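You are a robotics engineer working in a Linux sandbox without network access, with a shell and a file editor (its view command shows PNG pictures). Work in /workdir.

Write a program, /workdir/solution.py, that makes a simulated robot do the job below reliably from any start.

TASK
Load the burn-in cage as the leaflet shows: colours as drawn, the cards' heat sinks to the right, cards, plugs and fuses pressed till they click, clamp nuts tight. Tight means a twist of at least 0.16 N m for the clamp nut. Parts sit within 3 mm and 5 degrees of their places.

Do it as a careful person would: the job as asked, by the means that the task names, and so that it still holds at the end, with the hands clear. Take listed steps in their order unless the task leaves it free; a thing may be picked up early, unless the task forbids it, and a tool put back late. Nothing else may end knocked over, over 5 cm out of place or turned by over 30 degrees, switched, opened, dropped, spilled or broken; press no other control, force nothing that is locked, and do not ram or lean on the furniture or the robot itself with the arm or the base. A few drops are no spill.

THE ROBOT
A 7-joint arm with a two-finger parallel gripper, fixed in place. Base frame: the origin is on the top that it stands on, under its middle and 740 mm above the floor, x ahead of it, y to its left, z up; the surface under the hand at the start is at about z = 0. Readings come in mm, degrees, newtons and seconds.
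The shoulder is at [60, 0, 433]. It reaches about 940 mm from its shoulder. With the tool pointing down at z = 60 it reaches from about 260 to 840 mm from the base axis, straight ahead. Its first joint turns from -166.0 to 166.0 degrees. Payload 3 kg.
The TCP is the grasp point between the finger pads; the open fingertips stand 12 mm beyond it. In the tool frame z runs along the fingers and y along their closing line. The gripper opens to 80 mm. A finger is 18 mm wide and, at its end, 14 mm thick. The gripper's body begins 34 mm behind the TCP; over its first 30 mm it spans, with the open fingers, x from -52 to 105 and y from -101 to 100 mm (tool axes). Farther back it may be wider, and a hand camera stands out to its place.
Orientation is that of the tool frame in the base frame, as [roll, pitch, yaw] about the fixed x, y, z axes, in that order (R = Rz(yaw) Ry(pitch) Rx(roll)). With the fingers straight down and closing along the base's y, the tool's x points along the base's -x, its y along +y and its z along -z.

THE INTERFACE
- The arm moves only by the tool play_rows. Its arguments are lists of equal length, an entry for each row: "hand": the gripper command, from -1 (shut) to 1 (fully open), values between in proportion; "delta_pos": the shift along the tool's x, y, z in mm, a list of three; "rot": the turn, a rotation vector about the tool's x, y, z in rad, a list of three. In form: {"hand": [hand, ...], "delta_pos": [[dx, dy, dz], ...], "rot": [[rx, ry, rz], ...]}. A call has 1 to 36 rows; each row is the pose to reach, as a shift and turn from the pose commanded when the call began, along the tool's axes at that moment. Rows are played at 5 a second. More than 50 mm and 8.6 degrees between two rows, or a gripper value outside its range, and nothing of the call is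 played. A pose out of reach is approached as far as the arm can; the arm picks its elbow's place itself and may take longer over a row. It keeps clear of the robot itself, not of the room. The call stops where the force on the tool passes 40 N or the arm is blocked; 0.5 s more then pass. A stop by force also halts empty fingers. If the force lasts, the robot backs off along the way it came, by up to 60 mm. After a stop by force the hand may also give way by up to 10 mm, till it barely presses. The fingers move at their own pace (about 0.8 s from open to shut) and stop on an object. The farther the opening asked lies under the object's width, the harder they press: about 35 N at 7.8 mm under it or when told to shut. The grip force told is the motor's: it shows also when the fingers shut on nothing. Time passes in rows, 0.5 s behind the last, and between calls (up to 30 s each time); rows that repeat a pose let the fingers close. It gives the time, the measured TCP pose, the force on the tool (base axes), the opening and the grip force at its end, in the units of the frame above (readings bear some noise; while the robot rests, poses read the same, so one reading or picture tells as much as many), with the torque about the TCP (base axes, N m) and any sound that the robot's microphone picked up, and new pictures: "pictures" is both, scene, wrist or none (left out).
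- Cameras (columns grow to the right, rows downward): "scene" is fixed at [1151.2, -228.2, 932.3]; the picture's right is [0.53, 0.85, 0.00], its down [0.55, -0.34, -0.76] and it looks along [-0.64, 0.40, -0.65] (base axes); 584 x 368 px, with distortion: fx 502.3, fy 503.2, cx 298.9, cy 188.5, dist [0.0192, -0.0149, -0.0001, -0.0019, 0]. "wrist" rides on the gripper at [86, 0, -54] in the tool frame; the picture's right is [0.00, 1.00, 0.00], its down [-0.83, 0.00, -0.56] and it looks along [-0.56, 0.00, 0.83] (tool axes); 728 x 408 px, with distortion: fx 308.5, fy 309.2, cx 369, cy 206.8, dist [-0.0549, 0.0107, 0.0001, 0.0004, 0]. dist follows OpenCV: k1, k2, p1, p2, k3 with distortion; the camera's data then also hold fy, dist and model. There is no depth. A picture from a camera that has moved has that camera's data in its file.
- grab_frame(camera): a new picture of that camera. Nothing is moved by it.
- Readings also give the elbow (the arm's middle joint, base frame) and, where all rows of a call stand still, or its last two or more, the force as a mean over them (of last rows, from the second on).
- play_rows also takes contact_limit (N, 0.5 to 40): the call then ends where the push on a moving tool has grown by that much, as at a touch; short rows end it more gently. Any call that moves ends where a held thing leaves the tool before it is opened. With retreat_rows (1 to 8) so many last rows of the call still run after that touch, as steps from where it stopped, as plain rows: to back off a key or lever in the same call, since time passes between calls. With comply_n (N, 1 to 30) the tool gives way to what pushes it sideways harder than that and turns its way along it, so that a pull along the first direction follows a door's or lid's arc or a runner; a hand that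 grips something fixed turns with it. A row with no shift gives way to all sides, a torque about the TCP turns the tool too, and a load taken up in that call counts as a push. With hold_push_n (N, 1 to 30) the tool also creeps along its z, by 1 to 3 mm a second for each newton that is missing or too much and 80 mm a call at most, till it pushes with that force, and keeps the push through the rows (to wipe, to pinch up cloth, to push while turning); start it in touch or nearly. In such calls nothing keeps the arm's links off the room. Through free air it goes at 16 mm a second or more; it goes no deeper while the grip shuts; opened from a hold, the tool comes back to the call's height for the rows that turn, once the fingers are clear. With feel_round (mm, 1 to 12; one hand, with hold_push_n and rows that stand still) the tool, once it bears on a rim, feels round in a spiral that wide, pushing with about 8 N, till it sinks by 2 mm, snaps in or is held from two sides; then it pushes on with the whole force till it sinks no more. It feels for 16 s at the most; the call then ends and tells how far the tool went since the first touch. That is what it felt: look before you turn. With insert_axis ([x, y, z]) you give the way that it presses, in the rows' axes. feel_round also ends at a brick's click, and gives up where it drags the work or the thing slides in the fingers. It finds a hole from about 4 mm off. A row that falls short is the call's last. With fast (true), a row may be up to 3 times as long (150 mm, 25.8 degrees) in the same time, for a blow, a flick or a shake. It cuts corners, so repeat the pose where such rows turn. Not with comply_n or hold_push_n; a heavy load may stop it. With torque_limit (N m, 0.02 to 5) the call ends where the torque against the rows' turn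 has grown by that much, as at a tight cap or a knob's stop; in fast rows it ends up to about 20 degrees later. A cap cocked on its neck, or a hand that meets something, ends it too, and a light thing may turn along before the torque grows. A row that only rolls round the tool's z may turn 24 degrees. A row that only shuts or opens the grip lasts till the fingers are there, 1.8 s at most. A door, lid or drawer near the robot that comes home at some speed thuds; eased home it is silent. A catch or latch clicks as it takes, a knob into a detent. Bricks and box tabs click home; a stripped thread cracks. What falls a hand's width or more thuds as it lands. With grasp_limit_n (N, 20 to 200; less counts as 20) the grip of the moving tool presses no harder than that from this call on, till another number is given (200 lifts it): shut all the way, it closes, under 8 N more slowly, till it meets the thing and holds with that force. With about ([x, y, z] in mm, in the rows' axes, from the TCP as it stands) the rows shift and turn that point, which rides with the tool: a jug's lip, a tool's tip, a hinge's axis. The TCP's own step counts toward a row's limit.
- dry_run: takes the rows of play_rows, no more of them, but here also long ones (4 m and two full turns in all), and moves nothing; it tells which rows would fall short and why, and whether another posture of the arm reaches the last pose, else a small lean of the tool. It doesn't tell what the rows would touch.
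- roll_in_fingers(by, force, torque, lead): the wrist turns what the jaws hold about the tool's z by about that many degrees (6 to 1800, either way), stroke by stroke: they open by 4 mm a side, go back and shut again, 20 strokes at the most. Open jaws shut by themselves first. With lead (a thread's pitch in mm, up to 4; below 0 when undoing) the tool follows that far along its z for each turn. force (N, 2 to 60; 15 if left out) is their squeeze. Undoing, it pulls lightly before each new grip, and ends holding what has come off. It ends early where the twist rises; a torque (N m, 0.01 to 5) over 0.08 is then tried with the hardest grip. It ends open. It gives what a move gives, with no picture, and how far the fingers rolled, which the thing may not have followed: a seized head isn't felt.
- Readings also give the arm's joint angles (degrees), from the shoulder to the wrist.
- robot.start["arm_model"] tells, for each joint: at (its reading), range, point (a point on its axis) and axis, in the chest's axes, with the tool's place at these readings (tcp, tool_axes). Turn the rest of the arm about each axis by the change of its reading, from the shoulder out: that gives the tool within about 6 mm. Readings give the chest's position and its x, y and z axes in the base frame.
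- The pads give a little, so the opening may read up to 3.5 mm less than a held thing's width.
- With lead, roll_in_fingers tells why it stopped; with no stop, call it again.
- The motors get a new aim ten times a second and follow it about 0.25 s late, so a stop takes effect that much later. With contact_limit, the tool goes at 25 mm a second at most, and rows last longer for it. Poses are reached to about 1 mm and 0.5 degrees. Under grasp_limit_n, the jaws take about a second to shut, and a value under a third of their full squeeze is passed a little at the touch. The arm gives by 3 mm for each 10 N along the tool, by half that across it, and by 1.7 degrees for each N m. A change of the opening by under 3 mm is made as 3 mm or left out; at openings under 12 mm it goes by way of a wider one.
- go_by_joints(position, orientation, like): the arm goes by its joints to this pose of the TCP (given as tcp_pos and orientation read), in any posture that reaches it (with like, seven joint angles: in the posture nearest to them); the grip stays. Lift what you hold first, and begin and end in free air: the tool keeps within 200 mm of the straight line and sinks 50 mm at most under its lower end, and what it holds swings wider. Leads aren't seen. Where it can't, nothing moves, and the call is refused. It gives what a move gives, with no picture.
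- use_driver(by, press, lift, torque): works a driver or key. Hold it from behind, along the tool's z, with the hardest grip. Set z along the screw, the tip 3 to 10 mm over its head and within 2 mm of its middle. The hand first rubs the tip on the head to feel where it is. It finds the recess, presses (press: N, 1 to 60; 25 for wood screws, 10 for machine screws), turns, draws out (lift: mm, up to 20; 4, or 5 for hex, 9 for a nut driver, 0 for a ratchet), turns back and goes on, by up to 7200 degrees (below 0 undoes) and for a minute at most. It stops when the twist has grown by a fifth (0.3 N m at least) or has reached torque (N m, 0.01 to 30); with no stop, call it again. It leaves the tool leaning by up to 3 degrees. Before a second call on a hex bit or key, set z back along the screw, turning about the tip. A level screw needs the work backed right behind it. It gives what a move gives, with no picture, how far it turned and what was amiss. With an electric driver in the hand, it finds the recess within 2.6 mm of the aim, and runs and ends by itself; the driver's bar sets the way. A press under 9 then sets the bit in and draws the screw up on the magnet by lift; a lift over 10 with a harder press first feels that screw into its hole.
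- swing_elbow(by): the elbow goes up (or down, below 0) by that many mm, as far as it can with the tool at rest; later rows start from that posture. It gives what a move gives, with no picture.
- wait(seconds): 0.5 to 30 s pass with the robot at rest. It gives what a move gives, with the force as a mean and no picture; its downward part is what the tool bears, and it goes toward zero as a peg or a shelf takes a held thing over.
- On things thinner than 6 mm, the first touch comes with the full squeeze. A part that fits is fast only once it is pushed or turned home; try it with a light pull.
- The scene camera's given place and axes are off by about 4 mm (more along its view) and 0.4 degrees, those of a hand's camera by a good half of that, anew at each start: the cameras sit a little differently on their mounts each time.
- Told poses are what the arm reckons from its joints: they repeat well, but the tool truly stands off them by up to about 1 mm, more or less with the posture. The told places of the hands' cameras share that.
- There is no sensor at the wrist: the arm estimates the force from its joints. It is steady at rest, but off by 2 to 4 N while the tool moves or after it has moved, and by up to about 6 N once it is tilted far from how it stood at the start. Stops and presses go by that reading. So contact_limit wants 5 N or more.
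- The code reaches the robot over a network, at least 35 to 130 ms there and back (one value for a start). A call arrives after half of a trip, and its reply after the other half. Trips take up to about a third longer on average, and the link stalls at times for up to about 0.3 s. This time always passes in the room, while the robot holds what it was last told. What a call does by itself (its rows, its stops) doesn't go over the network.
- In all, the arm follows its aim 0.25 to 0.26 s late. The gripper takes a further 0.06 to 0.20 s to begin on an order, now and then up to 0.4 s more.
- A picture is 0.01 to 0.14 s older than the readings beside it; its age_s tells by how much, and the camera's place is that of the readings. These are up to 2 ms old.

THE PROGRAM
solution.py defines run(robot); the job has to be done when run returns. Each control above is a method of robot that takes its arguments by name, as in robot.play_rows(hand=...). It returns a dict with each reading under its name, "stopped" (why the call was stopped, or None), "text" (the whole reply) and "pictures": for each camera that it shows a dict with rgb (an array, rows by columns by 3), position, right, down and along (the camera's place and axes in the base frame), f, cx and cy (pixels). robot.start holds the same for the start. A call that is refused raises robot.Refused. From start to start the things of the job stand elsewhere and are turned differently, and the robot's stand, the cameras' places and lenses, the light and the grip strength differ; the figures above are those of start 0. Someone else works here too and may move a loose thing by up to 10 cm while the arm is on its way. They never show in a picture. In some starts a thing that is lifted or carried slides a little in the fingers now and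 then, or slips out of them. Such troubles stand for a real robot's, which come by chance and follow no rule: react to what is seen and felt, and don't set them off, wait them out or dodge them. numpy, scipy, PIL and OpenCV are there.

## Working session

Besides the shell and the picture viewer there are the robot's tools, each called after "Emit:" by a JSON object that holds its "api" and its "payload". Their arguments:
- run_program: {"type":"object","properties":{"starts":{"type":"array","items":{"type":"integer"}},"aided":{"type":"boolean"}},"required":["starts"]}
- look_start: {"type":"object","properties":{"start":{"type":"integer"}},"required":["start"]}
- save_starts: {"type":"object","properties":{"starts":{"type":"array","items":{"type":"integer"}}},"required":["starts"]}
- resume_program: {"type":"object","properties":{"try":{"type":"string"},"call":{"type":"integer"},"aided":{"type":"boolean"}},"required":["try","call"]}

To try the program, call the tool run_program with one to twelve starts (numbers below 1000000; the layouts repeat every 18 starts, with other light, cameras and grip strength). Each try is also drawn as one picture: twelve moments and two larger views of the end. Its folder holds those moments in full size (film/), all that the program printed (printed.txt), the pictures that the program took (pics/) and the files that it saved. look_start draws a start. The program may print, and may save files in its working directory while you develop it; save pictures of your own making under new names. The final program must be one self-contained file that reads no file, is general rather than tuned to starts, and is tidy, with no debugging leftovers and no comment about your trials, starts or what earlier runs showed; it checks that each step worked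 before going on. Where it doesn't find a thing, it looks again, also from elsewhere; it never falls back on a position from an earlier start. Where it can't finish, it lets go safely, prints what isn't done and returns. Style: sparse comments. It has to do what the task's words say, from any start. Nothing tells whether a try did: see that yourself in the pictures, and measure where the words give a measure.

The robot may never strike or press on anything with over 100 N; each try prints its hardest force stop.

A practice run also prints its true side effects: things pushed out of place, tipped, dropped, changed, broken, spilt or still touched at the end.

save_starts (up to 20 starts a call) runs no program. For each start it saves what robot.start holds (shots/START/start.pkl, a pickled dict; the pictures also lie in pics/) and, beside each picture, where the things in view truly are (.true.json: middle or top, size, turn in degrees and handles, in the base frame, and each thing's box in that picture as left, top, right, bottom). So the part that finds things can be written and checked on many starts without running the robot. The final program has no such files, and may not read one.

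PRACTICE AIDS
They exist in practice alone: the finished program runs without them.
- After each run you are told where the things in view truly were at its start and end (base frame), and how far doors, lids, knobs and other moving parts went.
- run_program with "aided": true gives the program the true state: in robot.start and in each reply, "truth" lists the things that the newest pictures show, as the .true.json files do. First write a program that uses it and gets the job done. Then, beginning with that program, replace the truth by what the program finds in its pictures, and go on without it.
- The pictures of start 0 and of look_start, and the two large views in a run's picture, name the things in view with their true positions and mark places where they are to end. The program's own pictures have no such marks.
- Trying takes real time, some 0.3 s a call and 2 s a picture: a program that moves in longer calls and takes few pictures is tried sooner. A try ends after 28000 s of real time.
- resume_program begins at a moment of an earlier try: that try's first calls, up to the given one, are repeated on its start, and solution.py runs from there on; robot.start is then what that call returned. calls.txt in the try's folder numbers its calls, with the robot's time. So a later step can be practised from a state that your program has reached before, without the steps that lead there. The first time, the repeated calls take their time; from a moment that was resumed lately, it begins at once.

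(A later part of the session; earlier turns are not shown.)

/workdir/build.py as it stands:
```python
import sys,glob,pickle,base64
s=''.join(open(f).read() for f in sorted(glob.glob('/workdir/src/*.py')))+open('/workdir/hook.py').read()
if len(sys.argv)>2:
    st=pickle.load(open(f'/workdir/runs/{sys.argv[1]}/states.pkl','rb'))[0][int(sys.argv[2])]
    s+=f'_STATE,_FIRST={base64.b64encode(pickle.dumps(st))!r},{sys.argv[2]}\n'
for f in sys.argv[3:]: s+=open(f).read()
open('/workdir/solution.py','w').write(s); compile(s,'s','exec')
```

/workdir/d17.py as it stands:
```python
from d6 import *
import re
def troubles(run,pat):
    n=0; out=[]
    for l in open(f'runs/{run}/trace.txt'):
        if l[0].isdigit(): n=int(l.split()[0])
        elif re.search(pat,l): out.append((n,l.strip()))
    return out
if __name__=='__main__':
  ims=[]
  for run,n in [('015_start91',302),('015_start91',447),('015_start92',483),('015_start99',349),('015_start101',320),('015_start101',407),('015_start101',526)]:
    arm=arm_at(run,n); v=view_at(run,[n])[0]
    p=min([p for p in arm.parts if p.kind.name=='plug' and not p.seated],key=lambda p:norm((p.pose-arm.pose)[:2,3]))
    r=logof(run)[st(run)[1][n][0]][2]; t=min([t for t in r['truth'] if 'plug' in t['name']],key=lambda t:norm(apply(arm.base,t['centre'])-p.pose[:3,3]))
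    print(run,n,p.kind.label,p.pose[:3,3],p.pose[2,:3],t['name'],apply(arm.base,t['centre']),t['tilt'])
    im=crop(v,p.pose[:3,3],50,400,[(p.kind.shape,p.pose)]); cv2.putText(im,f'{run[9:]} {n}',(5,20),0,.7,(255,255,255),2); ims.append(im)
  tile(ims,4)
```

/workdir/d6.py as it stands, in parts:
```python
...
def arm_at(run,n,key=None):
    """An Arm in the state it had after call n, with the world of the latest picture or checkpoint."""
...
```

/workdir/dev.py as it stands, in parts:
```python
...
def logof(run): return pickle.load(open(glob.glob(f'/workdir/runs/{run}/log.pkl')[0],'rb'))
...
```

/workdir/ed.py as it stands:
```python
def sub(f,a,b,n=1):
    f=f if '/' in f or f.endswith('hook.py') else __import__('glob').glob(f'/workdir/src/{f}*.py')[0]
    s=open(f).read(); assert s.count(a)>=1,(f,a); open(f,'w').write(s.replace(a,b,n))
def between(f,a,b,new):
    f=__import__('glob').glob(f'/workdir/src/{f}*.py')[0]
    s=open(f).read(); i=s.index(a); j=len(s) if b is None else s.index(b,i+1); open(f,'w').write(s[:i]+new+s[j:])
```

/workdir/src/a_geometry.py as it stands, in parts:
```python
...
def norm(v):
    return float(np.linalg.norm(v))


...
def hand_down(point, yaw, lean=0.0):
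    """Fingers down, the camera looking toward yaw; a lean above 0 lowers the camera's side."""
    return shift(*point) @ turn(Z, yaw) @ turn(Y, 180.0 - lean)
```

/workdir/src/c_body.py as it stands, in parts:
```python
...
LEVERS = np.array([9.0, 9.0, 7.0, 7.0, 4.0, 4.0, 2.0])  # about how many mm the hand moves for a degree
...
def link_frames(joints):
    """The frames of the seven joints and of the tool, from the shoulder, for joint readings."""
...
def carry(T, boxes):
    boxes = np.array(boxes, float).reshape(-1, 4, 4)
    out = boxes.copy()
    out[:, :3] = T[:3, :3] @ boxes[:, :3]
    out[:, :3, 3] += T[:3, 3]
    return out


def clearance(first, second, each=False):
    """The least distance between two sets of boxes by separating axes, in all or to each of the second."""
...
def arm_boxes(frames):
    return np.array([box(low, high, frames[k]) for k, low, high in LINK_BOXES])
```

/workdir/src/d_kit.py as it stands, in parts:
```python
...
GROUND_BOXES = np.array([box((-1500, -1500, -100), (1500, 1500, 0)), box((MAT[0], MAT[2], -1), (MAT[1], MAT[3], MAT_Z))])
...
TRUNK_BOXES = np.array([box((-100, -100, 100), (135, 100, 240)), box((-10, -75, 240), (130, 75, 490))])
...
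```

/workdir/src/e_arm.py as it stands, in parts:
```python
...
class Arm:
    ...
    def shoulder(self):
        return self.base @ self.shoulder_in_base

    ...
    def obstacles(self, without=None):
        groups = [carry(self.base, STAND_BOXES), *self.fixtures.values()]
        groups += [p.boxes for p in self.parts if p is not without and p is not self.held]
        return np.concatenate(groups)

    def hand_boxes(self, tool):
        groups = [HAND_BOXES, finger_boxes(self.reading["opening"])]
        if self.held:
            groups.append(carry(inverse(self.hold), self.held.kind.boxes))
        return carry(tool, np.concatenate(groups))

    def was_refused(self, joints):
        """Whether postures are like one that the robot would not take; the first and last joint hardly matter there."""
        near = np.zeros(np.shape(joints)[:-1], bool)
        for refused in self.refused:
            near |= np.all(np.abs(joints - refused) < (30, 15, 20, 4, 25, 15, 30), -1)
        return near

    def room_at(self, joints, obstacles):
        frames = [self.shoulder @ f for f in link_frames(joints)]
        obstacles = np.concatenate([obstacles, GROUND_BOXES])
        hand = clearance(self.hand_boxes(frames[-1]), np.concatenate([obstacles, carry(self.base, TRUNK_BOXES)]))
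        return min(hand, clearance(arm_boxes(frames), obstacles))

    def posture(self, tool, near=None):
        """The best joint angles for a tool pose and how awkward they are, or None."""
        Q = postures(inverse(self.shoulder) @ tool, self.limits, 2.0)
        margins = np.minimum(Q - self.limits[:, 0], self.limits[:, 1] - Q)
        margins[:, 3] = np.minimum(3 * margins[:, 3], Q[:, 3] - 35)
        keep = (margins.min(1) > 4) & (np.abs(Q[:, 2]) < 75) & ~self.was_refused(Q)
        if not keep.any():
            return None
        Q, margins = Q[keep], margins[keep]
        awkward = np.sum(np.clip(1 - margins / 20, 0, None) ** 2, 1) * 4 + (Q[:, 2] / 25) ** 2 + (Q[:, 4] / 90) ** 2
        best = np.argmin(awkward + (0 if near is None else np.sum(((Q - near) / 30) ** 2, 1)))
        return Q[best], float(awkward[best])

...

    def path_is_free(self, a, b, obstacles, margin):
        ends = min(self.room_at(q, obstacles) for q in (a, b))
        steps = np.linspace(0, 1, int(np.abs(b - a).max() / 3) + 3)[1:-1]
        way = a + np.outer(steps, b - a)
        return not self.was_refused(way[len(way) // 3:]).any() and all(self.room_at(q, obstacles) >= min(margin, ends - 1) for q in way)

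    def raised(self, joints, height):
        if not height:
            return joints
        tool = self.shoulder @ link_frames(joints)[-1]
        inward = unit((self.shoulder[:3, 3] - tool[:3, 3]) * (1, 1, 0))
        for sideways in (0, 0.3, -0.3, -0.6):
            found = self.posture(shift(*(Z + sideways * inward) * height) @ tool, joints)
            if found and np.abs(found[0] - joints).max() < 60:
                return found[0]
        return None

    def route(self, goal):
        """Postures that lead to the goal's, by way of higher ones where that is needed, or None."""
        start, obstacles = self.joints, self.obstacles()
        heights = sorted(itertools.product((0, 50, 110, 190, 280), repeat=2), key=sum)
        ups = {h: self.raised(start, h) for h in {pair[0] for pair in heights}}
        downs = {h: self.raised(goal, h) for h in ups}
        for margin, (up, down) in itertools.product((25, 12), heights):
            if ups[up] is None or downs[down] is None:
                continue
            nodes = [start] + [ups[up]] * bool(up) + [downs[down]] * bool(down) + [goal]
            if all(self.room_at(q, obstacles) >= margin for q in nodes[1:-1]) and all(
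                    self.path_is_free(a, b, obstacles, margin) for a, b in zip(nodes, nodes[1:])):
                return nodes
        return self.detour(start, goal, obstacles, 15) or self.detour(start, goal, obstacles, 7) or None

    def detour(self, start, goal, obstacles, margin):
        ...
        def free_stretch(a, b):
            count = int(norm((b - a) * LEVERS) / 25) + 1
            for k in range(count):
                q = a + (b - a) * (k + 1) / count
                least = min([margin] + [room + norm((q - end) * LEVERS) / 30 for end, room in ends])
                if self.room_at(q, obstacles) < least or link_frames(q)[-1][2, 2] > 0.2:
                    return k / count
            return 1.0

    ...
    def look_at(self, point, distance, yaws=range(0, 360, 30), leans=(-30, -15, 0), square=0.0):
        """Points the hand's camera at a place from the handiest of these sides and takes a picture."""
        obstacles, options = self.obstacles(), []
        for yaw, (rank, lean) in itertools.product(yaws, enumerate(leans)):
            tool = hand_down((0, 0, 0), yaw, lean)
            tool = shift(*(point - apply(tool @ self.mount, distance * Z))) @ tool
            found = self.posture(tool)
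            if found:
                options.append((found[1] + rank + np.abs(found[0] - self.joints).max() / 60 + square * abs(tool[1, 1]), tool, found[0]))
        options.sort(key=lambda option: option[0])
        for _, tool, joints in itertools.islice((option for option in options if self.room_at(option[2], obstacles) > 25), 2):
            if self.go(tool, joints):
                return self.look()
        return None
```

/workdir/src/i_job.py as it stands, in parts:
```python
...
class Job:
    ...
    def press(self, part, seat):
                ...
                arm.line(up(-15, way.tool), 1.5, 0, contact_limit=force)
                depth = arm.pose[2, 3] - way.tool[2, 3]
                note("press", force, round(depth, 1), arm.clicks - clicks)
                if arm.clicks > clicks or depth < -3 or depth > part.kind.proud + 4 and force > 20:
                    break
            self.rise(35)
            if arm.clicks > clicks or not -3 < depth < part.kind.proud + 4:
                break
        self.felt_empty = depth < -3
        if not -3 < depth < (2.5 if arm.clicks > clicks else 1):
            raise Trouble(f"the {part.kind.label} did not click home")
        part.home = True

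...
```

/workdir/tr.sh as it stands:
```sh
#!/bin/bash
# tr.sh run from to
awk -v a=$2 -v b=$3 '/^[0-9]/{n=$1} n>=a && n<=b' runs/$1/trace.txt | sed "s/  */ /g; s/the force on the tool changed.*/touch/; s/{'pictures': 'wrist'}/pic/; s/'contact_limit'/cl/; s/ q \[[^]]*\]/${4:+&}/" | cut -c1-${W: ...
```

Emit:
{"api": "run_program", "payload": {"starts": [109,110,112,117,119,122], "aided": true}}

```text
start 109: the program ran to its end; ended at 1363 s after 565 calls; force stops 0; side effects: none; picture: runs/016_start109/film.png
truly, at the start (base frame, mm): card guide middle [97.0, 383.0, 33.0], turned 0.0 degrees; card guide middle [97.0, 439.0, 33.0], turned 180.0 degrees; hold-down bar middle [615.0, 357.0, 20.0], turned 0.0 degrees; red driver card middle [110.0, 305.0, 50.0], turned 0.0 degrees; red load plug middle [585.0, 191.0, 16.0], turned -130.0 degrees; blue driver card middle [2.0, 305.0, 50.0], turned 0.0 degrees; blue load plug middle [643.0, 270.0, 16.0], turned -142.0 degrees; yellow driver card middle [146.0, 305.0, 50.0], turned 0.0 degrees; yellow load plug middle [542.0, 195.0, 16.0], turned 116.0 degrees; yellow driver card middle [38.0, 305.0, 50.0], turned 0.0 degrees; yellow load plug middle [594.0, 319.0, 16.0], turned -91.0 degrees; red driver card middle [182.0, 305.0, 50.0], turned 0.0 degrees; red load plug middle [530.0, 277.0, 23.0], turned 0.0 degrees; blue driver card middle [74.0, 305.0, 50.0], turned 0.0 degrees; blue load plug middle [630.0, 215.0, 23.0], turned 0.0 degrees; cartridge fuse middle [728.0, 186.0, 13.0], turned 132.0 degrees
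truly, at the end (base frame, mm): card guide middle [355.0, 366.0, 57.0], turned 180.0 degrees; card guide middle [355.0, 281.0, 57.0], turned 0.0 degrees; hold-down bar middle [355.0, 324.0, 119.0], turned -180.0 degrees; red driver card middle [404.0, 323.0, 74.0], turned 0.0 degrees; red load plug middle [403.0, 247.0, 50.0], turned 180.0 degrees; blue driver card middle [308.0, 324.0, 74.0], turned 0.0 degrees; blue load plug middle [435.0, 247.0, 50.0], turned 0.0 degrees; yellow driver card middle [372.0, 325.0, 74.0], turned 0.0 degrees; yellow load plug middle [371.0, 247.0, 50.0], turned 0.0 degrees; yellow driver card middle [340.0, 325.0, 74.0], turned 0.0 degrees; yellow load plug middle [339.0, 247.0, 50.0], turned -180.0 degrees; red driver card middle [276.0, 325.0, 74.0], turned 0.0 degrees; red load plug middle [275.0, 247.0, 50.0], turned 0.0 degrees; blue driver card middle [436.0, 325.0, 74.0], turned 0.0 degrees; blue load plug middle [307.0, 247.0, 50.0], turned 0.0 degrees; cartridge fuse middle [400.0, 212.0, 41.0], turned 0.0 degrees
! 292 the yellow plug is not where it was
The cage is loaded.
calls 565 cpu 165

start 110: the program ran to its end; ended at 1410 s after 550 calls; force stops 0; side effects: none; picture: runs/016_start110/film.png
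truly, at the start (base frame, mm): card guide middle [753.0, 267.0, 33.0], turned -180.0 degrees; card guide middle [753.0, 211.0, 33.0], turned 0.0 degrees; hold-down bar middle [235.0, 293.0, 20.0], turned -180.0 degrees; red driver card middle [740.0, 345.0, 50.0], turned -180.0 degrees; red load plug middle [270.0, 435.0, 23.0], turned -180.0 degrees; blue driver card middle [848.0, 345.0, 50.0], turned -180.0 degrees; blue load plug middle [219.0, 327.0, 16.0], turned 160.0 degrees; yellow driver card middle [704.0, 345.0, 50.0], turned -180.0 degrees; yellow load plug middle [306.0, 486.0, 13.0], turned 90.0 degrees; yellow driver card middle [812.0, 345.0, 50.0], turned -180.0 degrees; yellow load plug middle [251.0, 350.0, 16.0], turned 169.0 degrees; red driver card middle [668.0, 345.0, 50.0], turned -180.0 degrees; red load plug middle [316.0, 330.0, 16.0], turned 116.0 degrees; blue driver card middle [776.0, 345.0, 50.0], turned -180.0 degrees; blue load plug middle [226.0, 456.0, 16.0], turned 52.0 degrees; cartridge fuse middle [85.0, 449.0, 5.0], turned 87.0 degrees
truly, at the end (base frame, mm): card guide middle [495.0, 284.0, 57.0], turned 0.0 degrees; card guide middle [496.0, 368.0, 57.0], turned 180.0 degrees; hold-down bar middle [496.0, 326.0, 119.0], turned 180.0 degrees; red driver card middle [574.0, 326.0, 74.0], turned 180.0 degrees; red load plug middle [575.0, 402.0, 50.0], turned 180.0 degrees; blue driver card middle [414.0, 327.0, 74.0], turned 180.0 degrees; blue load plug middle [415.0, 403.0, 50.0], turned 180.0 degrees; yellow driver card middle [510.0, 327.0, 74.0], turned 180.0 degrees; yellow load plug middle [479.0, 403.0, 50.0], turned 0.0 degrees; yellow driver card middle [478.0, 327.0, 74.0], turned 180.0 degrees; yellow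 load plug middle [511.0, 403.0, 50.0], turned 180.0 degrees; red driver card middle [446.0, 327.0, 74.0], turned 180.0 degrees; red load plug middle [447.0, 403.0, 50.0], turned 180.0 degrees; blue driver card middle [542.0, 326.0, 74.0], turned 179.0 degrees; blue load plug middle [543.0, 403.0, 50.0], turned 180.0 degrees; cartridge fuse middle [541.0, 438.0, 41.0], turned 180.0 degrees
The cage is loaded.
calls 550 cpu 188

start 112: the program ran to its end; ended at 1316 s after 541 calls; force stops 0; side effects: none; picture: runs/016_start112/film.png
truly, at the start (base frame, mm): card guide middle [-3.0, 383.0, 33.0], turned 0.0 degrees; card guide middle [-3.0, 439.0, 33.0], turned 180.0 degrees; hold-down bar middle [515.0, 357.0, 20.0], turned 0.0 degrees; red driver card middle [10.0, 305.0, 50.0], turned 0.0 degrees; red load plug middle [488.0, 234.0, 16.0], turned 60.0 degrees; blue driver card middle [-98.0, 305.0, 50.0], turned 0.0 degrees; blue load plug middle [553.0, 312.0, 16.0], turned 49.0 degrees; yellow load plug middle [451.0, 157.0, 8.0], turned -119.0 degrees; yellow driver card middle [-62.0, 305.0, 50.0], turned 0.0 degrees; yellow load plug middle [480.0, 277.0, 23.0], turned 0.0 degrees; red load plug middle [430.0, 277.0, 23.0], turned 0.0 degrees; blue driver card middle [-26.0, 305.0, 50.0], turned 0.0 degrees; blue load plug middle [533.0, 198.0, 16.0], turned -179.0 degrees; cartridge fuse middle [570.0, 242.0, 13.0], turned -46.0 degrees; cartridge fuse middle [683.0, 286.0, 5.0], turned -65.0 degrees; clamp nut middle [408.0, 432.0, 15.0], turned 8.0 degrees
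truly, at the end (base frame, mm): card guide middle [255.0, 366.0, 57.0], turned -180.0 degrees; card guide middle [255.0, 281.0, 57.0], turned 0.0 degrees; hold-down bar middle [255.0, 324.0, 119.0], turned 180.0 degrees; red load plug middle [303.0, 247.0, 50.0], turned 0.0 degrees; blue driver card middle [337.0, 325.0, 74.0], turned 0.0 degrees; blue load plug middle [335.0, 247.0, 50.0], turned 0.0 degrees; yellow load plug middle [271.0, 247.0, 50.0], turned 0.0 degrees; yellow driver card middle [273.0, 325.0, 74.0], turned 0.0 degrees; yellow load plug middle [239.0, 246.0, 50.0], turned 0.0 degrees; red driver card middle [304.0, 325.0, 74.0], turned 0.0 degrees; red load plug middle [175.0, 246.0, 50.0], turned 0.0 degrees; blue driver card middle [208.0, 325.0, 74.0], turned 0.0 degrees; blue load plug middle [207.0, 246.0, 50.0], turned 180.0 degrees; cartridge fuse middle [211.0, 211.0, 41.0], turned -180.0 degrees; cartridge fuse middle [301.0, 212.0, 41.0], turned -180.0 degrees; clamp nut middle [363.0, 324.0, 130.0], turned -157.0 degrees
The cage is loaded.
calls 541 cpu 148

start 117: the program ran to its end; ended at 1256 s after 499 calls; force stops 0; side effects: none; picture: runs/016_start117/film.png
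truly, at the start (base frame, mm): card guide middle [721.0, -344.0, 33.0], turned 135.0 degrees; card guide middle [682.0, -383.0, 33.0], turned -45.0 degrees; hold-down bar middle [373.0, 41.0, 20.0], turned 135.0 degrees; red driver card middle [767.0, -280.0, 50.0], turned 135.0 degrees; red load plug middle [487.0, 97.0, 16.0], turned 96.0 degrees; blue driver card middle [844.0, -356.0, 50.0], turned 135.0 degrees; blue load plug middle [419.0, 108.0, 23.0], turned 135.0 degrees; yellow driver card middle [742.0, -254.0, 50.0], turned 135.0 degrees; yellow load plug middle [523.0, 70.0, 16.0], turned 69.0 degrees; yellow driver card middle [818.0, -330.0, 50.0], turned 135.0 degrees; yellow load plug middle [455.0, 73.0, 23.0], turned 135.0 degrees; red driver card middle [717.0, -229.0, 50.0], turned 135.0 degrees; red load plug middle [490.0, 37.0, 23.0], turned 135.0 degrees; blue driver card middle [793.0, -305.0, 50.0], turned 135.0 degrees; blue load plug middle [465.0, 175.0, 16.0], turned -48.0 degrees; cartridge fuse middle [413.0, 245.0, 13.0], turned 49.0 degrees
truly, at the end (base frame, mm): card guide middle [551.0, -150.0, 57.0], turned -45.0 degrees; card guide middle [611.0, -90.0, 57.0], turned 135.0 degrees; hold-down bar middle [581.0, -120.0, 119.0], turned 135.0 degrees; red driver card middle [637.0, -176.0, 74.0], turned 135.0 degrees; red load plug middle [601.0, -31.0, 50.0], turned 135.0 degrees; blue driver card middle [524.0, -61.0, 74.0], turned 135.0 degrees; blue load plug middle [669.0, -99.0, 50.0], turned 135.0 degrees; yellow driver card middle [591.0, -131.0, 75.0], turned 135.0 degrees; yellow load plug middle [624.0, -54.0, 50.0], turned -45.0 degrees; yellow driver card middle [569.0, -107.0, 74.0], turned 135.0 degrees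; yellow load plug middle [646.0, -77.0, 50.0], turned 135.0 degrees; red driver card middle [547.0, -85.0, 74.0], turned 135.0 degrees; red load plug middle [692.0, -122.0, 50.0], turned 135.0 degrees; blue driver card middle [614.0, -153.0, 74.0], turned 135.0 degrees; blue load plug middle [579.0, -9.0, 50.0], turned -45.0 degrees; cartridge fuse middle [692.0, -73.0, 41.0], turned -45.0 degrees
The cage is loaded.
calls 499 cpu 145

start 119: the program ran to its end; ended at 1473 s after 633 calls; force stops 1, the hardest at 40 N; side effects: none; picture: runs/016_start119/film.png
truly, at the start (base frame, mm): card guide middle [269.0, 273.0, 33.0], turned -45.0 degrees; card guide middle [308.0, 313.0, 33.0], turned 135.0 degrees; hold-down bar middle [617.0, -112.0, 20.0], turned -45.0 degrees; red driver card middle [222.0, 209.0, 50.0], turned -45.0 degrees; red load plug middle [438.0, -212.0, 12.0], turned -135.0 degrees; blue driver card middle [146.0, 285.0, 50.0], turned -45.0 degrees; blue load plug middle [571.0, -179.0, 23.0], turned -45.0 degrees; yellow driver card middle [248.0, 183.0, 50.0], turned -45.0 degrees; yellow load plug middle [445.0, -151.0, 16.0], turned -8.0 degrees; yellow driver card middle [172.0, 260.0, 50.0], turned -45.0 degrees; yellow load plug middle [535.0, -143.0, 23.0], turned -45.0 degrees; red driver card middle [273.0, 158.0, 50.0], turned -45.0 degrees; red load plug middle [501.0, -76.0, 16.0], turned -87.0 degrees; blue driver card middle [197.0, 234.0, 50.0], turned -45.0 degrees; blue load plug middle [489.0, -265.0, 8.0], turned -56.0 degrees; cartridge fuse middle [646.0, -304.0, 5.0], turned 7.0 degrees
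truly, at the end (base frame, mm): card guide middle [439.0, 78.0, 57.0], turned 135.0 degrees; card guide middle [379.0, 18.0, 57.0], turned -45.0 degrees; hold-down bar middle [409.0, 48.0, 119.0], turned -45.0 degrees; red driver card middle [354.0, 105.0, 74.0], turned -45.0 degrees; red load plug middle [298.0, 51.0, 50.0], turned -45.0 degrees; blue driver card middle [376.0, 82.0, 74.0], turned -45.0 degrees; blue load plug middle [321.0, 28.0, 50.0], turned 135.0 degrees; yellow driver card middle [422.0, 37.0, 74.0], turned -45.0 degrees; yellow load plug middle [366.0, -17.0, 50.0], turned -45.0 degrees; yellow load plug middle [343.0, 6.0, 50.0], turned -45.0 degrees; red driver card middle [444.0, 13.0, 74.0], turned -45.0 degrees; red load plug middle [388.0, -40.0, 50.0], turned 135.0 degrees; blue driver card middle [467.0, -9.0, 74.0], turned -45.0 degrees; blue load plug middle [411.0, -63.0, 50.0], turned -45.0 degrees; cartridge fuse middle [298.0, 1.0, 41.0], turned -45.0 degrees; cartridge fuse middle [362.0, -63.0, 41.0], turned 135.0 degrees
! 151 the yellow card slipped out of the fingers
! 578 a move was stopped
The cage is loaded.
calls 633 cpu 207

start 122: the program ran to its end; ended at 1539 s after 623 calls; force stops 0; side effects: none; picture: runs/016_start122/film.png
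truly, at the start (base frame, mm): card guide middle [703.0, 217.0, 33.0], turned 180.0 degrees; card guide middle [703.0, 161.0, 33.0], turned 0.0 degrees; hold-down bar middle [185.0, 243.0, 20.0], turned -180.0 degrees; red driver card middle [690.0, 295.0, 50.0], turned -180.0 degrees; red load plug middle [193.0, 381.0, 16.0], turned 63.0 degrees; blue driver card middle [798.0, 295.0, 50.0], turned -180.0 degrees; blue load plug middle [170.0, 323.0, 23.0], turned -180.0 degrees; yellow driver card middle [654.0, 295.0, 50.0], turned -180.0 degrees; yellow load plug middle [291.0, 372.0, 16.0], turned 77.0 degrees; yellow driver card middle [762.0, 295.0, 50.0], turned -180.0 degrees; yellow load plug middle [210.0, 300.0, 16.0], turned -166.0 degrees; red driver card middle [618.0, 295.0, 50.0], turned -180.0 degrees; red load plug middle [270.0, 323.0, 23.0], turned -180.0 degrees; blue driver card middle [726.0, 295.0, 50.0], turned -180.0 degrees; blue load plug middle [174.0, 433.0, 13.0], turned 90.0 degrees; cartridge fuse middle [143.0, 362.0, 13.0], turned 93.0 degrees
truly, at the end (base frame, mm): card guide middle [446.0, 318.0, 57.0], turned 180.0 degrees; card guide middle [446.0, 233.0, 57.0], turned 0.0 degrees; hold-down bar middle [444.0, 275.0, 119.0], turned 180.0 degrees; red driver card middle [397.0, 277.0, 74.0], turned -180.0 degrees; red load plug middle [397.0, 353.0, 50.0], turned -180.0 degrees; blue driver card middle [365.0, 277.0, 74.0], turned 180.0 degrees; blue load plug middle [493.0, 353.0, 50.0], turned -180.0 degrees; yellow driver card middle [429.0, 276.0, 74.0], turned -180.0 degrees; yellow load plug middle [429.0, 353.0, 50.0], turned 0.0 degrees; yellow driver card middle [460.0, 276.0, 74.0], turned -180.0 degrees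; yellow load plug middle [461.0, 353.0, 50.0], turned -180.0 degrees; red driver card middle [524.0, 276.0, 74.0], turned 180.0 degrees; red load plug middle [525.0, 353.0, 50.0], turned -180.0 degrees; blue driver card middle [492.0, 276.0, 74.0], turned -180.0 degrees; blue load plug middle [365.0, 353.0, 50.0], turned -180.0 degrees; cartridge fuse middle [491.0, 388.0, 41.0], turned 0.0 degrees
! 306 the yellow plug is not where it was
! 472 the fuse did not click home
The cage is loaded.
calls 623 cpu 278
```

```bash
cd /workdir; W=200 ./tr.sh 016_start119 570 584 q; echo; ./tr.sh 016_start122 455 500 | grep -v "^ T\|go_b" | cut -c1-170 | head -60
```

```text
570 play t1087 [-108.4 36.5 160.3] F [-0. 0. 0.] o 21.6 q [ 27 3 -2 172 2 4 113] pic 
 T red driver card [-78.9 37.2 74. ] 0 0
# hold nut [-0.02 -0.07] -0.0 0.84
# board [-0.15 -0.14 0.03] -0.06 0.97
571 play t1089 [-107.9 37. 152.2] F [ 0. -0. 0.] o 21.6 q [ 30 6 -3 172 8 3 109] 
572 play t1091 [-108.2 36.4 143.7] F [ 1. -0. -1.] o 21.6 q [ 31 8 -1 171 17 1 103] {cl: 7} stopped in row 6: touch
# set in nut [ 0.02 -0.61 3.84]
573 roll t1160 [-108.8 36.6 142.6] F [-1. -1. -0.] o 34.9 q [ 56 10 -18 168 46 4 114] {'by': 1800, 'force': 20, 'torque': 0.28, 'lead': 0.8} fingers rolled: 1110.0; strokes: 7
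# rolled 1110.0 142.6 None
574 roll t1239 [-107.8 36.1 140.7] F [ 0. -2. 0.] o 34.9 q [ 51 10 -14 168 42 3 91] {'by': 1800, 'force': 20, 'torque': 0.28, 'lead': 0.8} fingers rolled: 1051.0; strokes: 8; stopped: the twist at the
# rolled 1051.0 140.7 the twist at the wrist rose to the torque asked for
575 play t1242 [-108.1 36. 175.9] F [ 1. -1. -1.] o 34.9 q [128 35 -82 166 76 35 71] 
576 play t1243 [-107.7 35.9 190.8] F [ 1. -1. 0.] o 34.9 q [134 36 -88 167 72 37 73] pic 
 T red driver card [-78.9 37.2 74. ] 0 0
# sits nut [-0.39 -0.24 -0.23] [-0.11 -0.1 0.26] 0.8
# CHECKPOINT 576 step 18
# move nut 0 [172, 126, 26] yaw45 lean0/0 w23+10 c0.0 [108, 37, 140] yaw-15 lean-0/0 w23+10 c0.0
577 go_b t1246 [-37.7 40.7 153.4] F [ 0. 0. -0.] o 34.9 q [ 99 34 -66 157 52 31 11] 
578 go_b t1248 [-10.8 44.8 132. ] F [1. 1. 0.] o 34.9 q [ 83 34 -55 152 43 30 -18] stops so far: 1, the hardest at 40 N; stopped: the force on the tool passed its limit at 40 N (the readings are from 
# TROUBLE a move was stopped
579 play t1249 [-18.7 49.9 169.9] F [ 1. -2. -1.] o 34.9 q [ 95 30 -68 154 35 34 -12] stops so far: 1, the hardest at 40 N
580 play t1250 [-18.4 49.9 169.7] F [ 1. -2. -1.] o 79.5 q [ 95 30 -68 154 35 34 -12] stops so far: 1, the hardest at 40 N
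581 go_b t1252 [-29.9 57. 158.8] F [ 2. -1. -1.] o 79.5 q [ 72 22 -51 148 20 43 -15] stops so far: 1, the hardest at 40 N
582 go_b t1253 [-15.1 71.8 183.4] F [-0. -1. -1.] o 79.5 q [ 56 18 -40 142 9 53 -21] stops so far: 1, the hardest at 40 N
583 go_b t1255 [ 34.4 80.4 238.5] F [ 1. -1. 1.] o 79.5 q [ 32 11 -21 135 -5 62 -25] stops so far: 1, the hardest at 40 N
584 go_b t1256 [108.3 66.1 320.2] F [ 1. -1. -2.] o 79.5 q [ 15 5 -9 128 -18 72 -29] stops so far: 1, the hardest at 40 N

455 play t933 [302.3 -52.2 49.6] F [-1. 1. 2.] o 46.9 pic 
# sight fuse [302.37 -52.06 13.16] [0.3 0.2] 0.86
456 play t935 [302.1 -52.4 23.7] F [-1. 1. 2.] o 46.9 {cl: 7} 
457 play t936 [302.1 -52.4 23.7] F [-1. 1. 2.] o 37.0 
458 play t938 [302.4 -52. 69.7] F [-0. 0. 1.] o 37.0 
461 play t942 [-45.4 -77.8 112.9] F [1. 1. 2.] o 37.0 pic 
# hold fuse [ 0.05 -0.05] 0.0 0.87
# board [-0.63 0.31 0.19] -0.05 0.93
462 play t945 [-46. -77.8 69.2] F [ 0. -0. 1.] o 37.0 pic 
# hold fuse [ 0.05 -0.04] 0.0 0.99
# board [-0.47 0.1 0.12] -0.03 0.85
463 play t946 [-46.1 -77.6 61.6] F [-1. -0. 2.] o 37.0 
464 play t948 [-46.5 -78.3 55.5] F [-1. -0. 3.] o 37.0 {cl: 7} stopped in row 6: touch
# set in fuse [-0.48 -0.35 4.38]
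465 play t949 [-46.5 -78.3 55.4] F [-1. -0. 2.] o 47.9 
466 play t950 [-45.9 -77.2 82.9] F [-0. 1. 0.] o 47.9 
# press way [-45, -75, 60] yaw90 lean-16/0 w0+0 c5.8
467 play t952 [-45.8 -77.6 83.5] F [-0. 1. 1.] o 0.0 
468 play t953 [-45.3 -74.8 75.2] F [-1. 1. 2.] o 0.0 
469 play t956 [-45.5 -75.5 63. ] F [0. 2. 2.] o 0.0 {cl: 10} stopped in row 12: touch
# press 10 2.9 0
470 play t958 [-45.6 -75.7 62.3] F [ 0. -1. 3.] o 0.0 {cl: 22} stopped in row 7: touch
# press 22 2.2 0
471 play t961 [-45.9 -78. 57.1] F [ 7. 4. 29.] o 0.0 {cl: 35} heard: snap
# press 35 -3.0 1
472 play t963 [-44.9 -74.8 79.9] F [-1. 1. 1.] o 0.0 
# TROUBLE the fuse did not click home
473 play t965 [-45.4 -74.5 169.8] F [-1. 0. 0.] o 0.0 
474 play t966 [-45.7 -74.8 170. ] F [-1. 0. 1.] o 79.9 
476 play t970 [-67.1 -54.5 178.3] F [-0. 1. 0.] o 79.9 pic 
478 play t972 [-69.2 -92.5 178. ] F [0. 0. 1.] o 79.9 pic 
# sits fuse [-1.61 0.75 0.36] [ 0.02 -0.08 0.32] 0.82
481 play t977 [-338.2 18.6 171.6] F [-1. 1. 2.] o 79.9 pic 
483 play t980 [-208.1 18.5 171.9] F [-2. -0. 2.] o 79.9 pic 
485 play t983 [-287.8 158.7 171.6] F [-1. 2. 2.] o 79.9 pic 
487 play t986 [-118.4 178.2 172.3] F [-2. 0. 1.] o 79.9 pic 
490 play t991 [ 58. 186.8 172. ] F [-2. -1. 1.] o 79.9 pic 
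492 play t993 [198. 121.6 171.9] F [-2. 0. 0.] o 79.9 pic 
494 play t995 [347.9 101.8 171.7] F [-1. 1. 0.] o 79.9 pic 
496 play t998 [397.7 -98.1 172. ] F [-0. 1. 1.] o 79.9 pic 
498 play t1002 [ 267.7 -138. 171.8] F [-0. -0. 0.] o 79.9 pic 
500 play t1005 [168. -87.9 171.7] F [-1. -1. 1.] o 79.9 pic 
# stock 19 ff[-45,-75,41]1.00 ff[318,17,13]0.47 bb[259,66,20]0.58 nn[274,155,15]0.64 nn[195,174,15]0.44
# CHECKPOINT 500 step 14
# press way [-45, -75, 59] yaw60 lean-8/0 w0+0 c6.1
```

View /workdir/runs/016_start119/film.png

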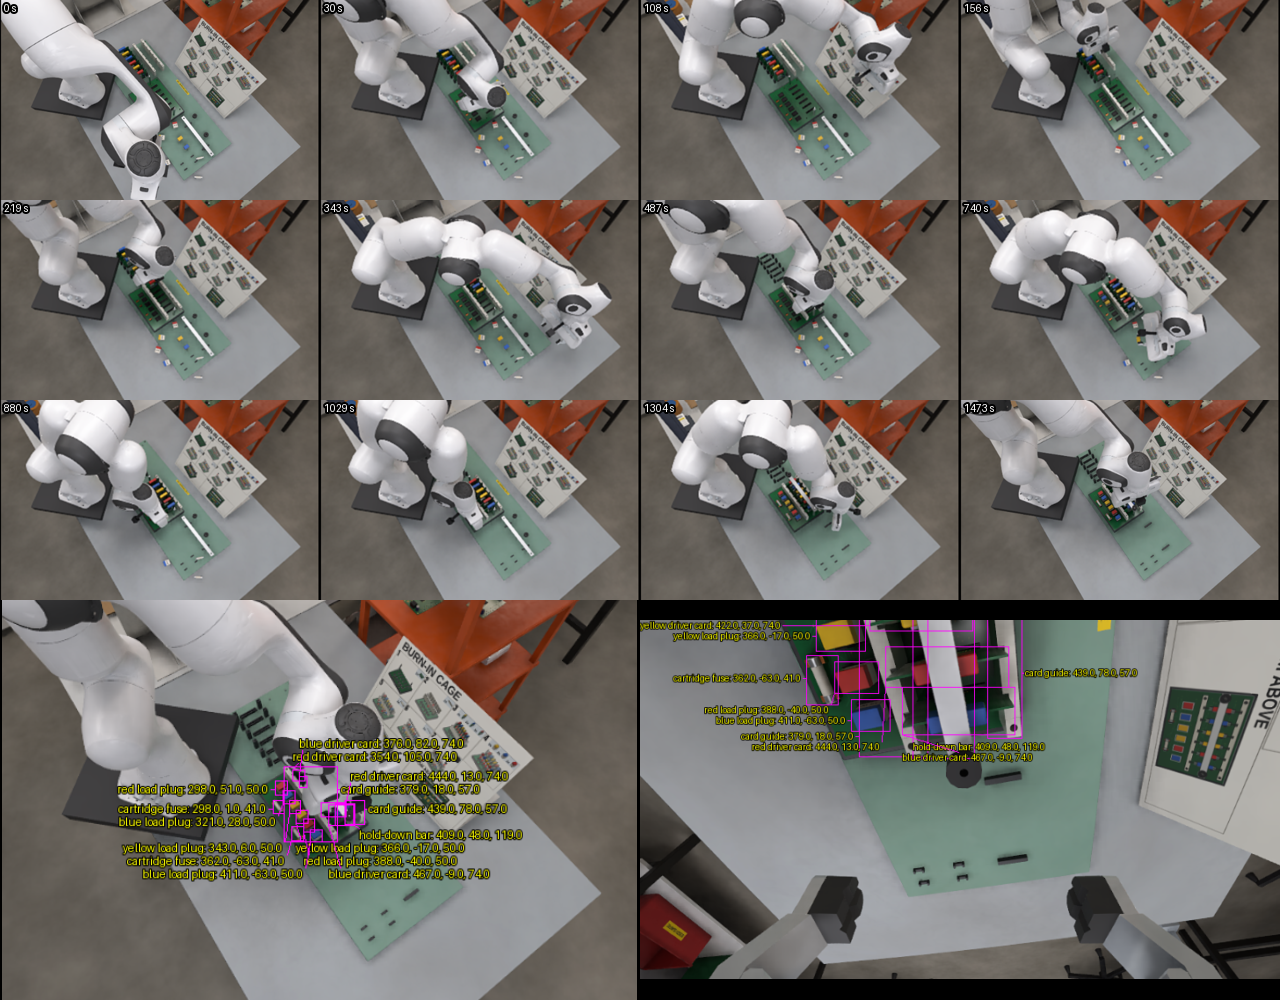

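```bash
cd /workdir && cat > /tmp/t.py <<'EOF'
from d17 import *
arm=arm_at('016_start119',576); ob=np.concatenate([arm.obstacles(),GROUND_BOXES]); fr=[arm.shoulder@f for f in link_frames(arm.joints)]
print(arm.room_at(arm.joints,arm.obstacles()), clearance(arm.hand_boxes(fr[-1]),ob), clearance(arm.hand_boxes(fr[-1]),carry(arm.base,TRUNK_BOXES)), [round(clearance(b[None],ob)) for b in arm_boxes(fr)], np.argmin(clearance(arm_boxes(fr),ob,True)))
EOF
PYTHONPATH=. python3 /tmp/t.py; grep -h "^[0-9]* roll" runs/016*/trace.txt runs/015*/trace.txt | sed 's/{.*}//; s/  */ /g' | cut -c1-170 | awk 'NR%4==0'; ./tr.sh 016_start119 560 569 q | cut -c1-120
```

```text
560 roll t1334 [107.8 36.5 139.5] F [-0. 2. 1.] o 34.9 q [ 71 31 -28 131 38 24 119] fingers rolled: 920.0; strokes: 6
524 roll t1220 [-108.2 37.6 140. ] F [-1. 2. 2.] o 37.1 q [ 35 40 -4 107 5 34 60] fingers rolled: 326.0; strokes: 4; stopped: the twist at the wrist rose to the torque as
516 roll t1042 [-108.2 36.5 143. ] F [0. 0. 2.] o 37.2 q [ 91 12 -8 164 32 4 107] fingers rolled: 1210.0; strokes: 7
537 roll t1310 [107.4 37.1 139.8] F [-0. -0. 2.] o 35.0 q [ 53 20 -5 146 4 14 47] fingers rolled: 1020.0; strokes: 8; stopped: the twist at the wrist rose to the torque a
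493 roll t1156 [107.3 36.8 141.7] F [ 0. -1. -1.] o 35.0 q [ 29 24 -28 144 38 19 118] fingers rolled: 990.0; strokes: 7
574 roll t1239 [-107.8 36.1 140.7] F [ 0. -2. 0.] o 34.9 q [ 51 10 -14 168 42 3 91] fingers rolled: 1051.0; strokes: 8; stopped: the twist at the wrist rose to the torque
581 roll t1220 [-107.9 38.1 145.1] F [-0. 1. 1.] o 36.3 q [ 50 33 -19 122 22 29 119] fingers rolled: 960.0; strokes: 6
618 roll t1498 [108. 36.2 142.2] F [-0. 2. 1.] o 34.6 q [ 84 19 -30 153 44 13 119] fingers rolled: 900.0; strokes: 6
691 roll t1395 [-107.4 36.9 143.2] F [-1. 1. 1.] o 34.8 q [ 42 9 -7 169 36 3 80] stops so far: 1, the hardest at 40 N; fingers rolled: 194.0; strokes: 3; stopped: the twi
624 roll t1283 [-107.9 35.2 142.2] F [-0. 1. -2.] o 34.9 q [ 99 12 -15 164 35 5 106] fingers rolled: 1210.0; strokes: 7
643 roll t1545 [107.7 36.8 138.7] F [-0. 0. -2.] o 35.1 q [ 49 20 -1 146 4 14 39] fingers rolled: 1020.0; strokes: 8; stopped: the twist at the wrist rose to the torque a
574 roll t1272 [107.2 36.2 142.3] F [ 1. -1. -1.] o 34.8 q [ 28 24 -27 144 37 18 119] fingers rolled: 990.0; strokes: 7
560 play t1069 [283. 111.7 51.6] F [ 0. -1. -0.] o 33.4 q [ -10 49 1 107 -2 24 -113] pic 
 T blue driver card [81.6 37.1 74. ] 0 1
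# sight nut [282.86 112. 15.04] [0.13 0.11] 1.0
561 play t1071 [283.1 112.6 25.4] F [-1. -1. -0.] o 33.4 q [ -10 53 1 105 -2 22 -112] {cl: 7} 
562 play t1073 [283.1 112.6 25.3] F [-1. -1. -0.] o 21.6 q [ -10 53 1 105 -2 22 -112] 
563 play t1074 [282.6 111.7 73.7] F [-0. -0. 0.] o 21.6 q [ -11 46 1 109 -2 25 -112] 
564 go_b t1077 [160.7 173.5 152. ] F [-0. -1. -2.] o 21.6 q [-11 30 13 125 5 25 -60] 
565 go_b t1079 [ 34.4 180.2 210. ] F [ 1. 0. -1.] o 21.6 q [-11 14 23 141 15 24 -10] 
566 go_b t1081 [-64.8 130.1 229.9] F [ 0. -1. 0.] o 21.6 q [ -8 -1 31 156 24 24 41] 
567 go_b t1083 [-107.6 36.8 218.6] F [1. 0. 0.] o 21.6 q [-11 -17 46 172 32 23 93] 
568 go_b t1085 [-108. 36.5 167.7] F [ 1. -1. -1.] o 21.6 q [ 27 1 -2 173 0 6 115] 
569 play t1086 [-108.4 36.6 168. ] F [-1. -1. -1.] o 21.6 q [ 27 1 -2 173 1 6 114] pic 
 T red driver card [-78.9 37.2 74. ] 0 0
# hold nut [-0.3 -0.37] -0.0 0.89
# board [-0.13 -0.19 0.01] -0.05 0.98Traceback (most recent call last):
  File "/tmp/t.py", line 1, in <module>
    from d17 import *
  File "/workdir/d17.py", line 1, in <module>
    from d6 import *
  File "/workdir/d6.py", line 1, in <module>
    from d3 import *
  File "/workdir/d3.py", line 1, in <module>
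    from dev import *
  File "/workdir/dev.py", line 2, in <module>
    for _f in sorted(glob.glob('/workdir/src/*.py')): exec(compile(open(_f).read(),_f,'exec'))
                                                      ~~~~^^^^^^^^^^^^^^^^^^^^^^^^^^^^^^^^^^^^
  File "/workdir/src/a_geometry.py", line 12, in <module>
    import cv2
ModuleNotFoundError: No module named 'cv2'
```

```bash
cd /workdir && echo "PP=$PYTHONPATH"; cp /tmp/t.py t_.py; python3 t_.py
```

```text
-64.12334583165081 42.011903295766004 92.64534952246962 [64, -64, 16, 165, 200, 210] 2
```

```bash
cd /workdir && cat > /tmp/e.py <<'EOF'
from ed import *
between('e','    def room_at','    def posture','''    def room_at(self, joints, obstacles):
        """The hand's and then the links' distance to each obstacle in a posture."""
        frames = [self.shoulder @ f for f in link_frames(joints)]
        obstacles = np.concatenate([obstacles, GROUND_BOXES])
        hand = clearance(self.hand_boxes(frames[-1]), np.concatenate([obstacles, carry(self.base, TRUNK_BOXES)]), each=True)
        return np.r_[hand, clearance(arm_boxes(frames), obstacles, each=True)]

''')
between('e','    def path_is_free','    def raised','''    def path_is_free(self, a, b, obstacles, margin):
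        ends = np.minimum(self.room_at(a, obstacles), self.room_at(b, obstacles))
        least = np.minimum(np.where(ends > 0, max(ends[ends > 0].min(), 8), ends), ends) - 1
        way = a + np.outer(np.linspace(0, 1, int(np.abs(b - a).max() / 3) + 3)[1:-1], b - a)
        return not self.was_refused(way[len(way) // 3:]).any() and all(
            np.all(self.room_at(q, obstacles) >= np.minimum(margin, least)) for q in way)

''')
sub('e','''if all(self.room_at(q, obstacles) >= margin for q in nodes[1:-1])''','''if all(self.room_at(q, obstacles).min() >= margin for q in nodes[1:-1])''')
sub('e','''                least = min([margin] + [room + norm((q - end) * LEVERS) / 30 for end, room in ends])
                if self.room_at(q, obstacles) < least or''','''                least = np.minimum(*(room + norm((q - end) * LEVERS) / 30 for end, room in ends)).clip(None, margin)
                if np.any(self.room_at(q, obstacles) < least) or''')
sub('e','''if self.room_at(option[2], obstacles) > 25)''','''if self.room_at(option[2], obstacles).min() > 25)''')
sub('e','''        least = np.minimum(np.where(ends > 0, max(ends[ends > 0].min(), 8), ends), ends) - 1
''','''        least = np.minimum(ends - 1, np.clip(ends.min() - 1, 10, margin))
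''')
sub('e','''np.minimum(margin, least)) for q in way)''','''least) for q in way)''')
sub('i','''        self.felt_empty = depth < -3
        if not -3 < depth < (2.5 if arm.clicks > clicks else 1):''','''        self.felt_empty = depth < -3 and arm.clicks == clicks
        if not (-5 < depth < 2.5 if arm.clicks > clicks else -3 < depth < 1):''')
EOF
python3 /tmp/e.py && python3 build.py && cat > ev_route.py <<'EOF'
from d17 import *
import multiprocessing as mp
def one(run):
    log=logof(run); cps,b=st(run); out=[]
    seq=[n for n,(name,kw,r) in enumerate(log) if name=='go_by_joints' and not isinstance(r,str)]
    starts=[n for n in seq if n-1 not in seq and n>min(cps)]
    for n in starts[::4]+[577]*('119' in run):
        m=n
        while m+1 in seq: m+=1
        if n==577: m=570
        if m+1 not in b: continue
        arm=arm_at(run,m+1 if n!=577 else 576); arm.reading=fat(log[n-1][2]); arm.aim=arm.pose
        goal=np.array(log[m][1]['like'] if n!=577 else log[558][1].get('like',[-10,49,1,107,-2,24,-113])); t=time.process_time()
        d=[]; det=arm.detour; arm.detour=lambda *a:(d.append(1),det(*a))[1]
        nodes=arm.route(goal); out.append((n,len(nodes or []),len(d),round(time.process_time()-t,1)))
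    return run,out
if __name__=='__main__':
    with mp.Pool(2) as p:
        for run,out in p.imap(one,[f'016_start{s}' for s in (109,110,112,117,119,122)]): print(run,len(out),collections.Counter(o[1] for o in out),[o for o in out if o[2] or not o[1] or o[0]==577])
EOF
time python3 ev_route.py
```

```text
016_start109 17 Counter({3: 10, 2: 5, 4: 2}) []
016_start110 15 Counter({3: 8, 2: 7}) []multiprocessing.pool.RemoteTraceback: 
"""
Traceback (most recent call last):
  File "/workdir/ev_route.py", line 12, in one
    arm=arm_at(run,m+1 if n!=577 else 576); arm.reading=fat(log[n-1][2]); arm.aim=arm.pose
                                                                                  ^^^^^^^^
  File "/workdir/src/e_arm.py", line 28, in pose
    return self.base @ tool_pose(self.reading)
                       ~~~~~~~~~^^^^^^^^^^^^^^
  File "/workdir/src/a_geometry.py", line 86, in tool_pose
    T = shift(*reading["tcp_pos"])
               ~~~~~~~^^^^^^^^^^^
TypeError: string indices must be integers, not 'str'
"""

The above exception was the direct cause of the following exception:

Traceback (most recent call last):
  File "/workdir/ev_route.py", line 19, in <module>
    for run,out in p.imap(one,[f'016_start{s}' for s in (109,110,112,117,119,122)]): print(run,len(out),collections.Counter(o[1] for o in out),[o for o in out if o[2] or not o[1] or o[0]==577])
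                   ~~~~~~^^^^^^^^^^^^^^^^^^^^^^^^^^^^^^^^^^^^^^^^^^^^^^^^^^^^^^^^^^
TypeError: string indices must be integers, not 'str'

real	0m6.045s
user	0m10.462s
sys	0m1.013s
```

```bash
cd /workdir && sed -i 's/if m+1 not in b: continue/if m+1 not in b or isinstance(log[n-1][2],str): continue/' ev_route.py && time python3 ev_route.py; grep -c REFUSED runs/016*/trace.txt
```

```text
016_start109 17 Counter({3: 10, 2: 5, 4: 2}) []
016_start110 15 Counter({3: 8, 2: 7}) []
016_start112 12 Counter({2: 5, 3: 5, 4: 2}) []
016_start117 14 Counter({2: 7, 3: 6, 4: 1}) []
016_start119 20 Counter({3: 9, 2: 9, 4: 2}) []
016_start122 22 Counter({2: 13, 3: 7, 4: 2}) []
runs/016_start109/trace.txt:0
runs/016_start110/trace.txt:0
runs/016_start112/trace.txt:5
runs/016_start117/trace.txt:0
runs/016_start119/trace.txt:5
runs/016_start122/trace.txt:0
real	0m10.802s
user	0m18.135s
sys	0m1.467s
```

```bash
cd /workdir && cat > t_.py <<'EOF'
from d17 import *
arm=arm_at('016_start119',576); t=time.process_time()
goal=arm.posture(hand_down((172,126,96),45))[0]; nodes=arm.route(goal); print(time.process_time()-t)
for a,b in zip(nodes,nodes[1:]):
    for s in np.linspace(0,1,5): q=a+(b-a)*s; r=arm.room_at(q,arm.obstacles()); print((arm.shoulder@link_frames(q)[-1])[:3,3].round(), r[:len(r)//2].min().round(), r.min().round())
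EOF
python3 t_.py; grep -h REFUSED runs/016_start112/trace.txt | cut -c1-200 | head -3; grep -h "^# \(set in\|felt\|pushed\|press \|sits\)" runs/016*/trace.txt | awk '{print $2,$3}' | sort | uniq -c | head -20
```

```text
10.561450004
[-107.   36.  191.] 42.0 -64.0
[-73.  63. 179.] 31.0 -4.0
[-40.  91. 163.] 34.0 34.0
[ -6. 123. 145.] 36.0 36.0
[ 31. 159. 132.] 41.0 41.0
[ 31. 159. 132.] 41.0 41.0
[ 64. 145. 109.] 26.0 26.0
[ 95. 135.  93.] 17.0 17.0
[130. 130.  88.] 22.0 22.0
[172. 126.  96.] 13.0 13.0
269 go_by_joints REFUSED it found no way there; nothing moved
310 go_by_joints REFUSED it found no way there; nothing moved
311 go_by_joints REFUSED it found no way there; nothing moved
      1 felt [
      1 felt [-0.02
     15 press 10
     12 press 22
      5 press 35
     15 press way
      1 pushed -0.0035082380400268676
      1 pushed -0.06433102129059876
      1 pushed -0.0799626681531862
      1 pushed -0.08644142993300363
      1 pushed -0.08988796583760461
      1 pushed -0.10820683426103983
      1 pushed -0.12274272245559814
      1 pushed -0.133320884849212
      1 pushed -0.13553926470071076
      1 pushed -0.17313798591613505
      1 pushed -0.18821442819159984
      1 pushed -0.1885818811220048
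      1 pushed -0.20269511539000007
      1 pushed -0.22278655975829764
```

```bash
cd /workdir && for r in runs/009* runs/010* runs/011* runs/015* runs/016*; do awk -v r=${r#runs/} '/^[0-9]/{p2=p1;p1=$0} /TROUBLE.*slipped/{print r, $0; print "   ", substr(p2,1,60); print "   ", substr(p1,1,60)}' $r/trace.txt; done 2>/dev/null | sed 's/  */ /g; s/# TROUBLE the //; s/ slipped out of the fingers//' | paste - - - | cut -c1-190; cat x_arm.py | head -30
```

```text
010_start36 blue card	 102 play t218 [-281.9 21.2 88.7] F [-1. 1. 2.] o 11.3 	 103 play t221 [-281.8 20.5 168. ] F [0. 1. 0.] o 0.0 q [1
010_start36 blue card	 143 play t305 [-349. 18.9 171.7] F [-0. 2. 1.] o 40.2 	 144 play t305 [-349.2 18.7 171.6] F [-1. 2. 1.] o 0.0 q
010_start39 guide	 48 play t114 [-258.5 150.6 55.6] F [2. 1. 1.] o 11.7 q [ 	 49 play t116 [-258.4 150.2 108.8] F [0. 1. 0.] o 0.0 q [ 8
015_start101 guide	 52 play t98 [-257.3 151.9 56.3] F [ 1. -0. 4.] o 11.9 q 	 53 play t100 [-257. 151.4 116.3] F [-4. 1. -1.] o 0.0 q 
015_start91 yellow card	 118 play t225 [-318. 17.1 89. ] F [-2. 1. 2.] o 11.0 	 119 play t226 [-317.7 16.8 156.3] F [-1. 0. 1.] o 0.0 q
016_start119 yellow card	 150 play t306 [-209.9 14.8 89. ] F [-0. -3. 0.] o 11.3 	 151 play t308 [-209.8 14.3 156.6] F [ 0. -1. 0.] o 0.0 q
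import pickle
LOG=[]
def brief(r):
    t=r['text'].split('\n'); keep=[l for l in t if not l.startswith(('chest','elbow','joints allow','tcp_pos','orientation'))]
    return '; '.join(keep)
class Arm:
    def __init__(s,robot,kit):
        s.robot,s.reading,s.kit=robot,robot.start,kit
        s.limits=np.array(robot.start['arm_model']['range']) if 'arm_model' in robot.start else np.array([[-164.0, 164.0], [-99.0, 99.0], [-164.0, 164.0], [6.0, 174.0], [-164.0, 164.0], [-33.0, 179.0], [-209.0, 119.0]])
        s.aim=s.pose; s.width=80. if s.reading['grip_force']<2 else 0.; s.trim=np.eye(4)
    @property
    def pose(s): return inverse(s.kit)@tool_pose(s.reading)
    def note(s,r,tag=''):
        s.reading=r
        if r['stopped']: s.aim=s.pose; s.trim=np.eye(4)
        P=s.pose
        print(tag,P[:3,3].round(2),'err',(P[:3,3]-(s.aim@inverse(s.trim))[:3,3]).round(2),rotation_of(P@inverse(s.aim@inverse(s.trim))).round(2),brief(r))
        return r
    def play(s,poses,tag='',**kw):
        rows=[inverse(s.aim)@p for p in poses]
        r=s.robot.play_rows(hand=[float(s.width/40-1)]*len(rows),delta_pos=[p[:3,3].tolist() for p in rows],rot=[np.radians(rotation_of(p)).tolist() for p in rows],**kw)
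        s.aim=poses[-1]
        return s.note(r,tag)
    def line(s,T,step=30,hold=1,tag='line',**kw):
        T=T@s.trim; d,a=gap(s.aim,T); n=int(max(1,np.ceil(d/step),np.ceil(a/7)))
        return s.play([blend(s.aim,T,(k+1)/n) for k in range(n)]+[T]*hold,tag,**kw)
    def settle(s,T,n=2):
        for k in range(n):
            s.trim=s.trim@inverse(s.pose)@T
            s.line(T,tag='settle')
```

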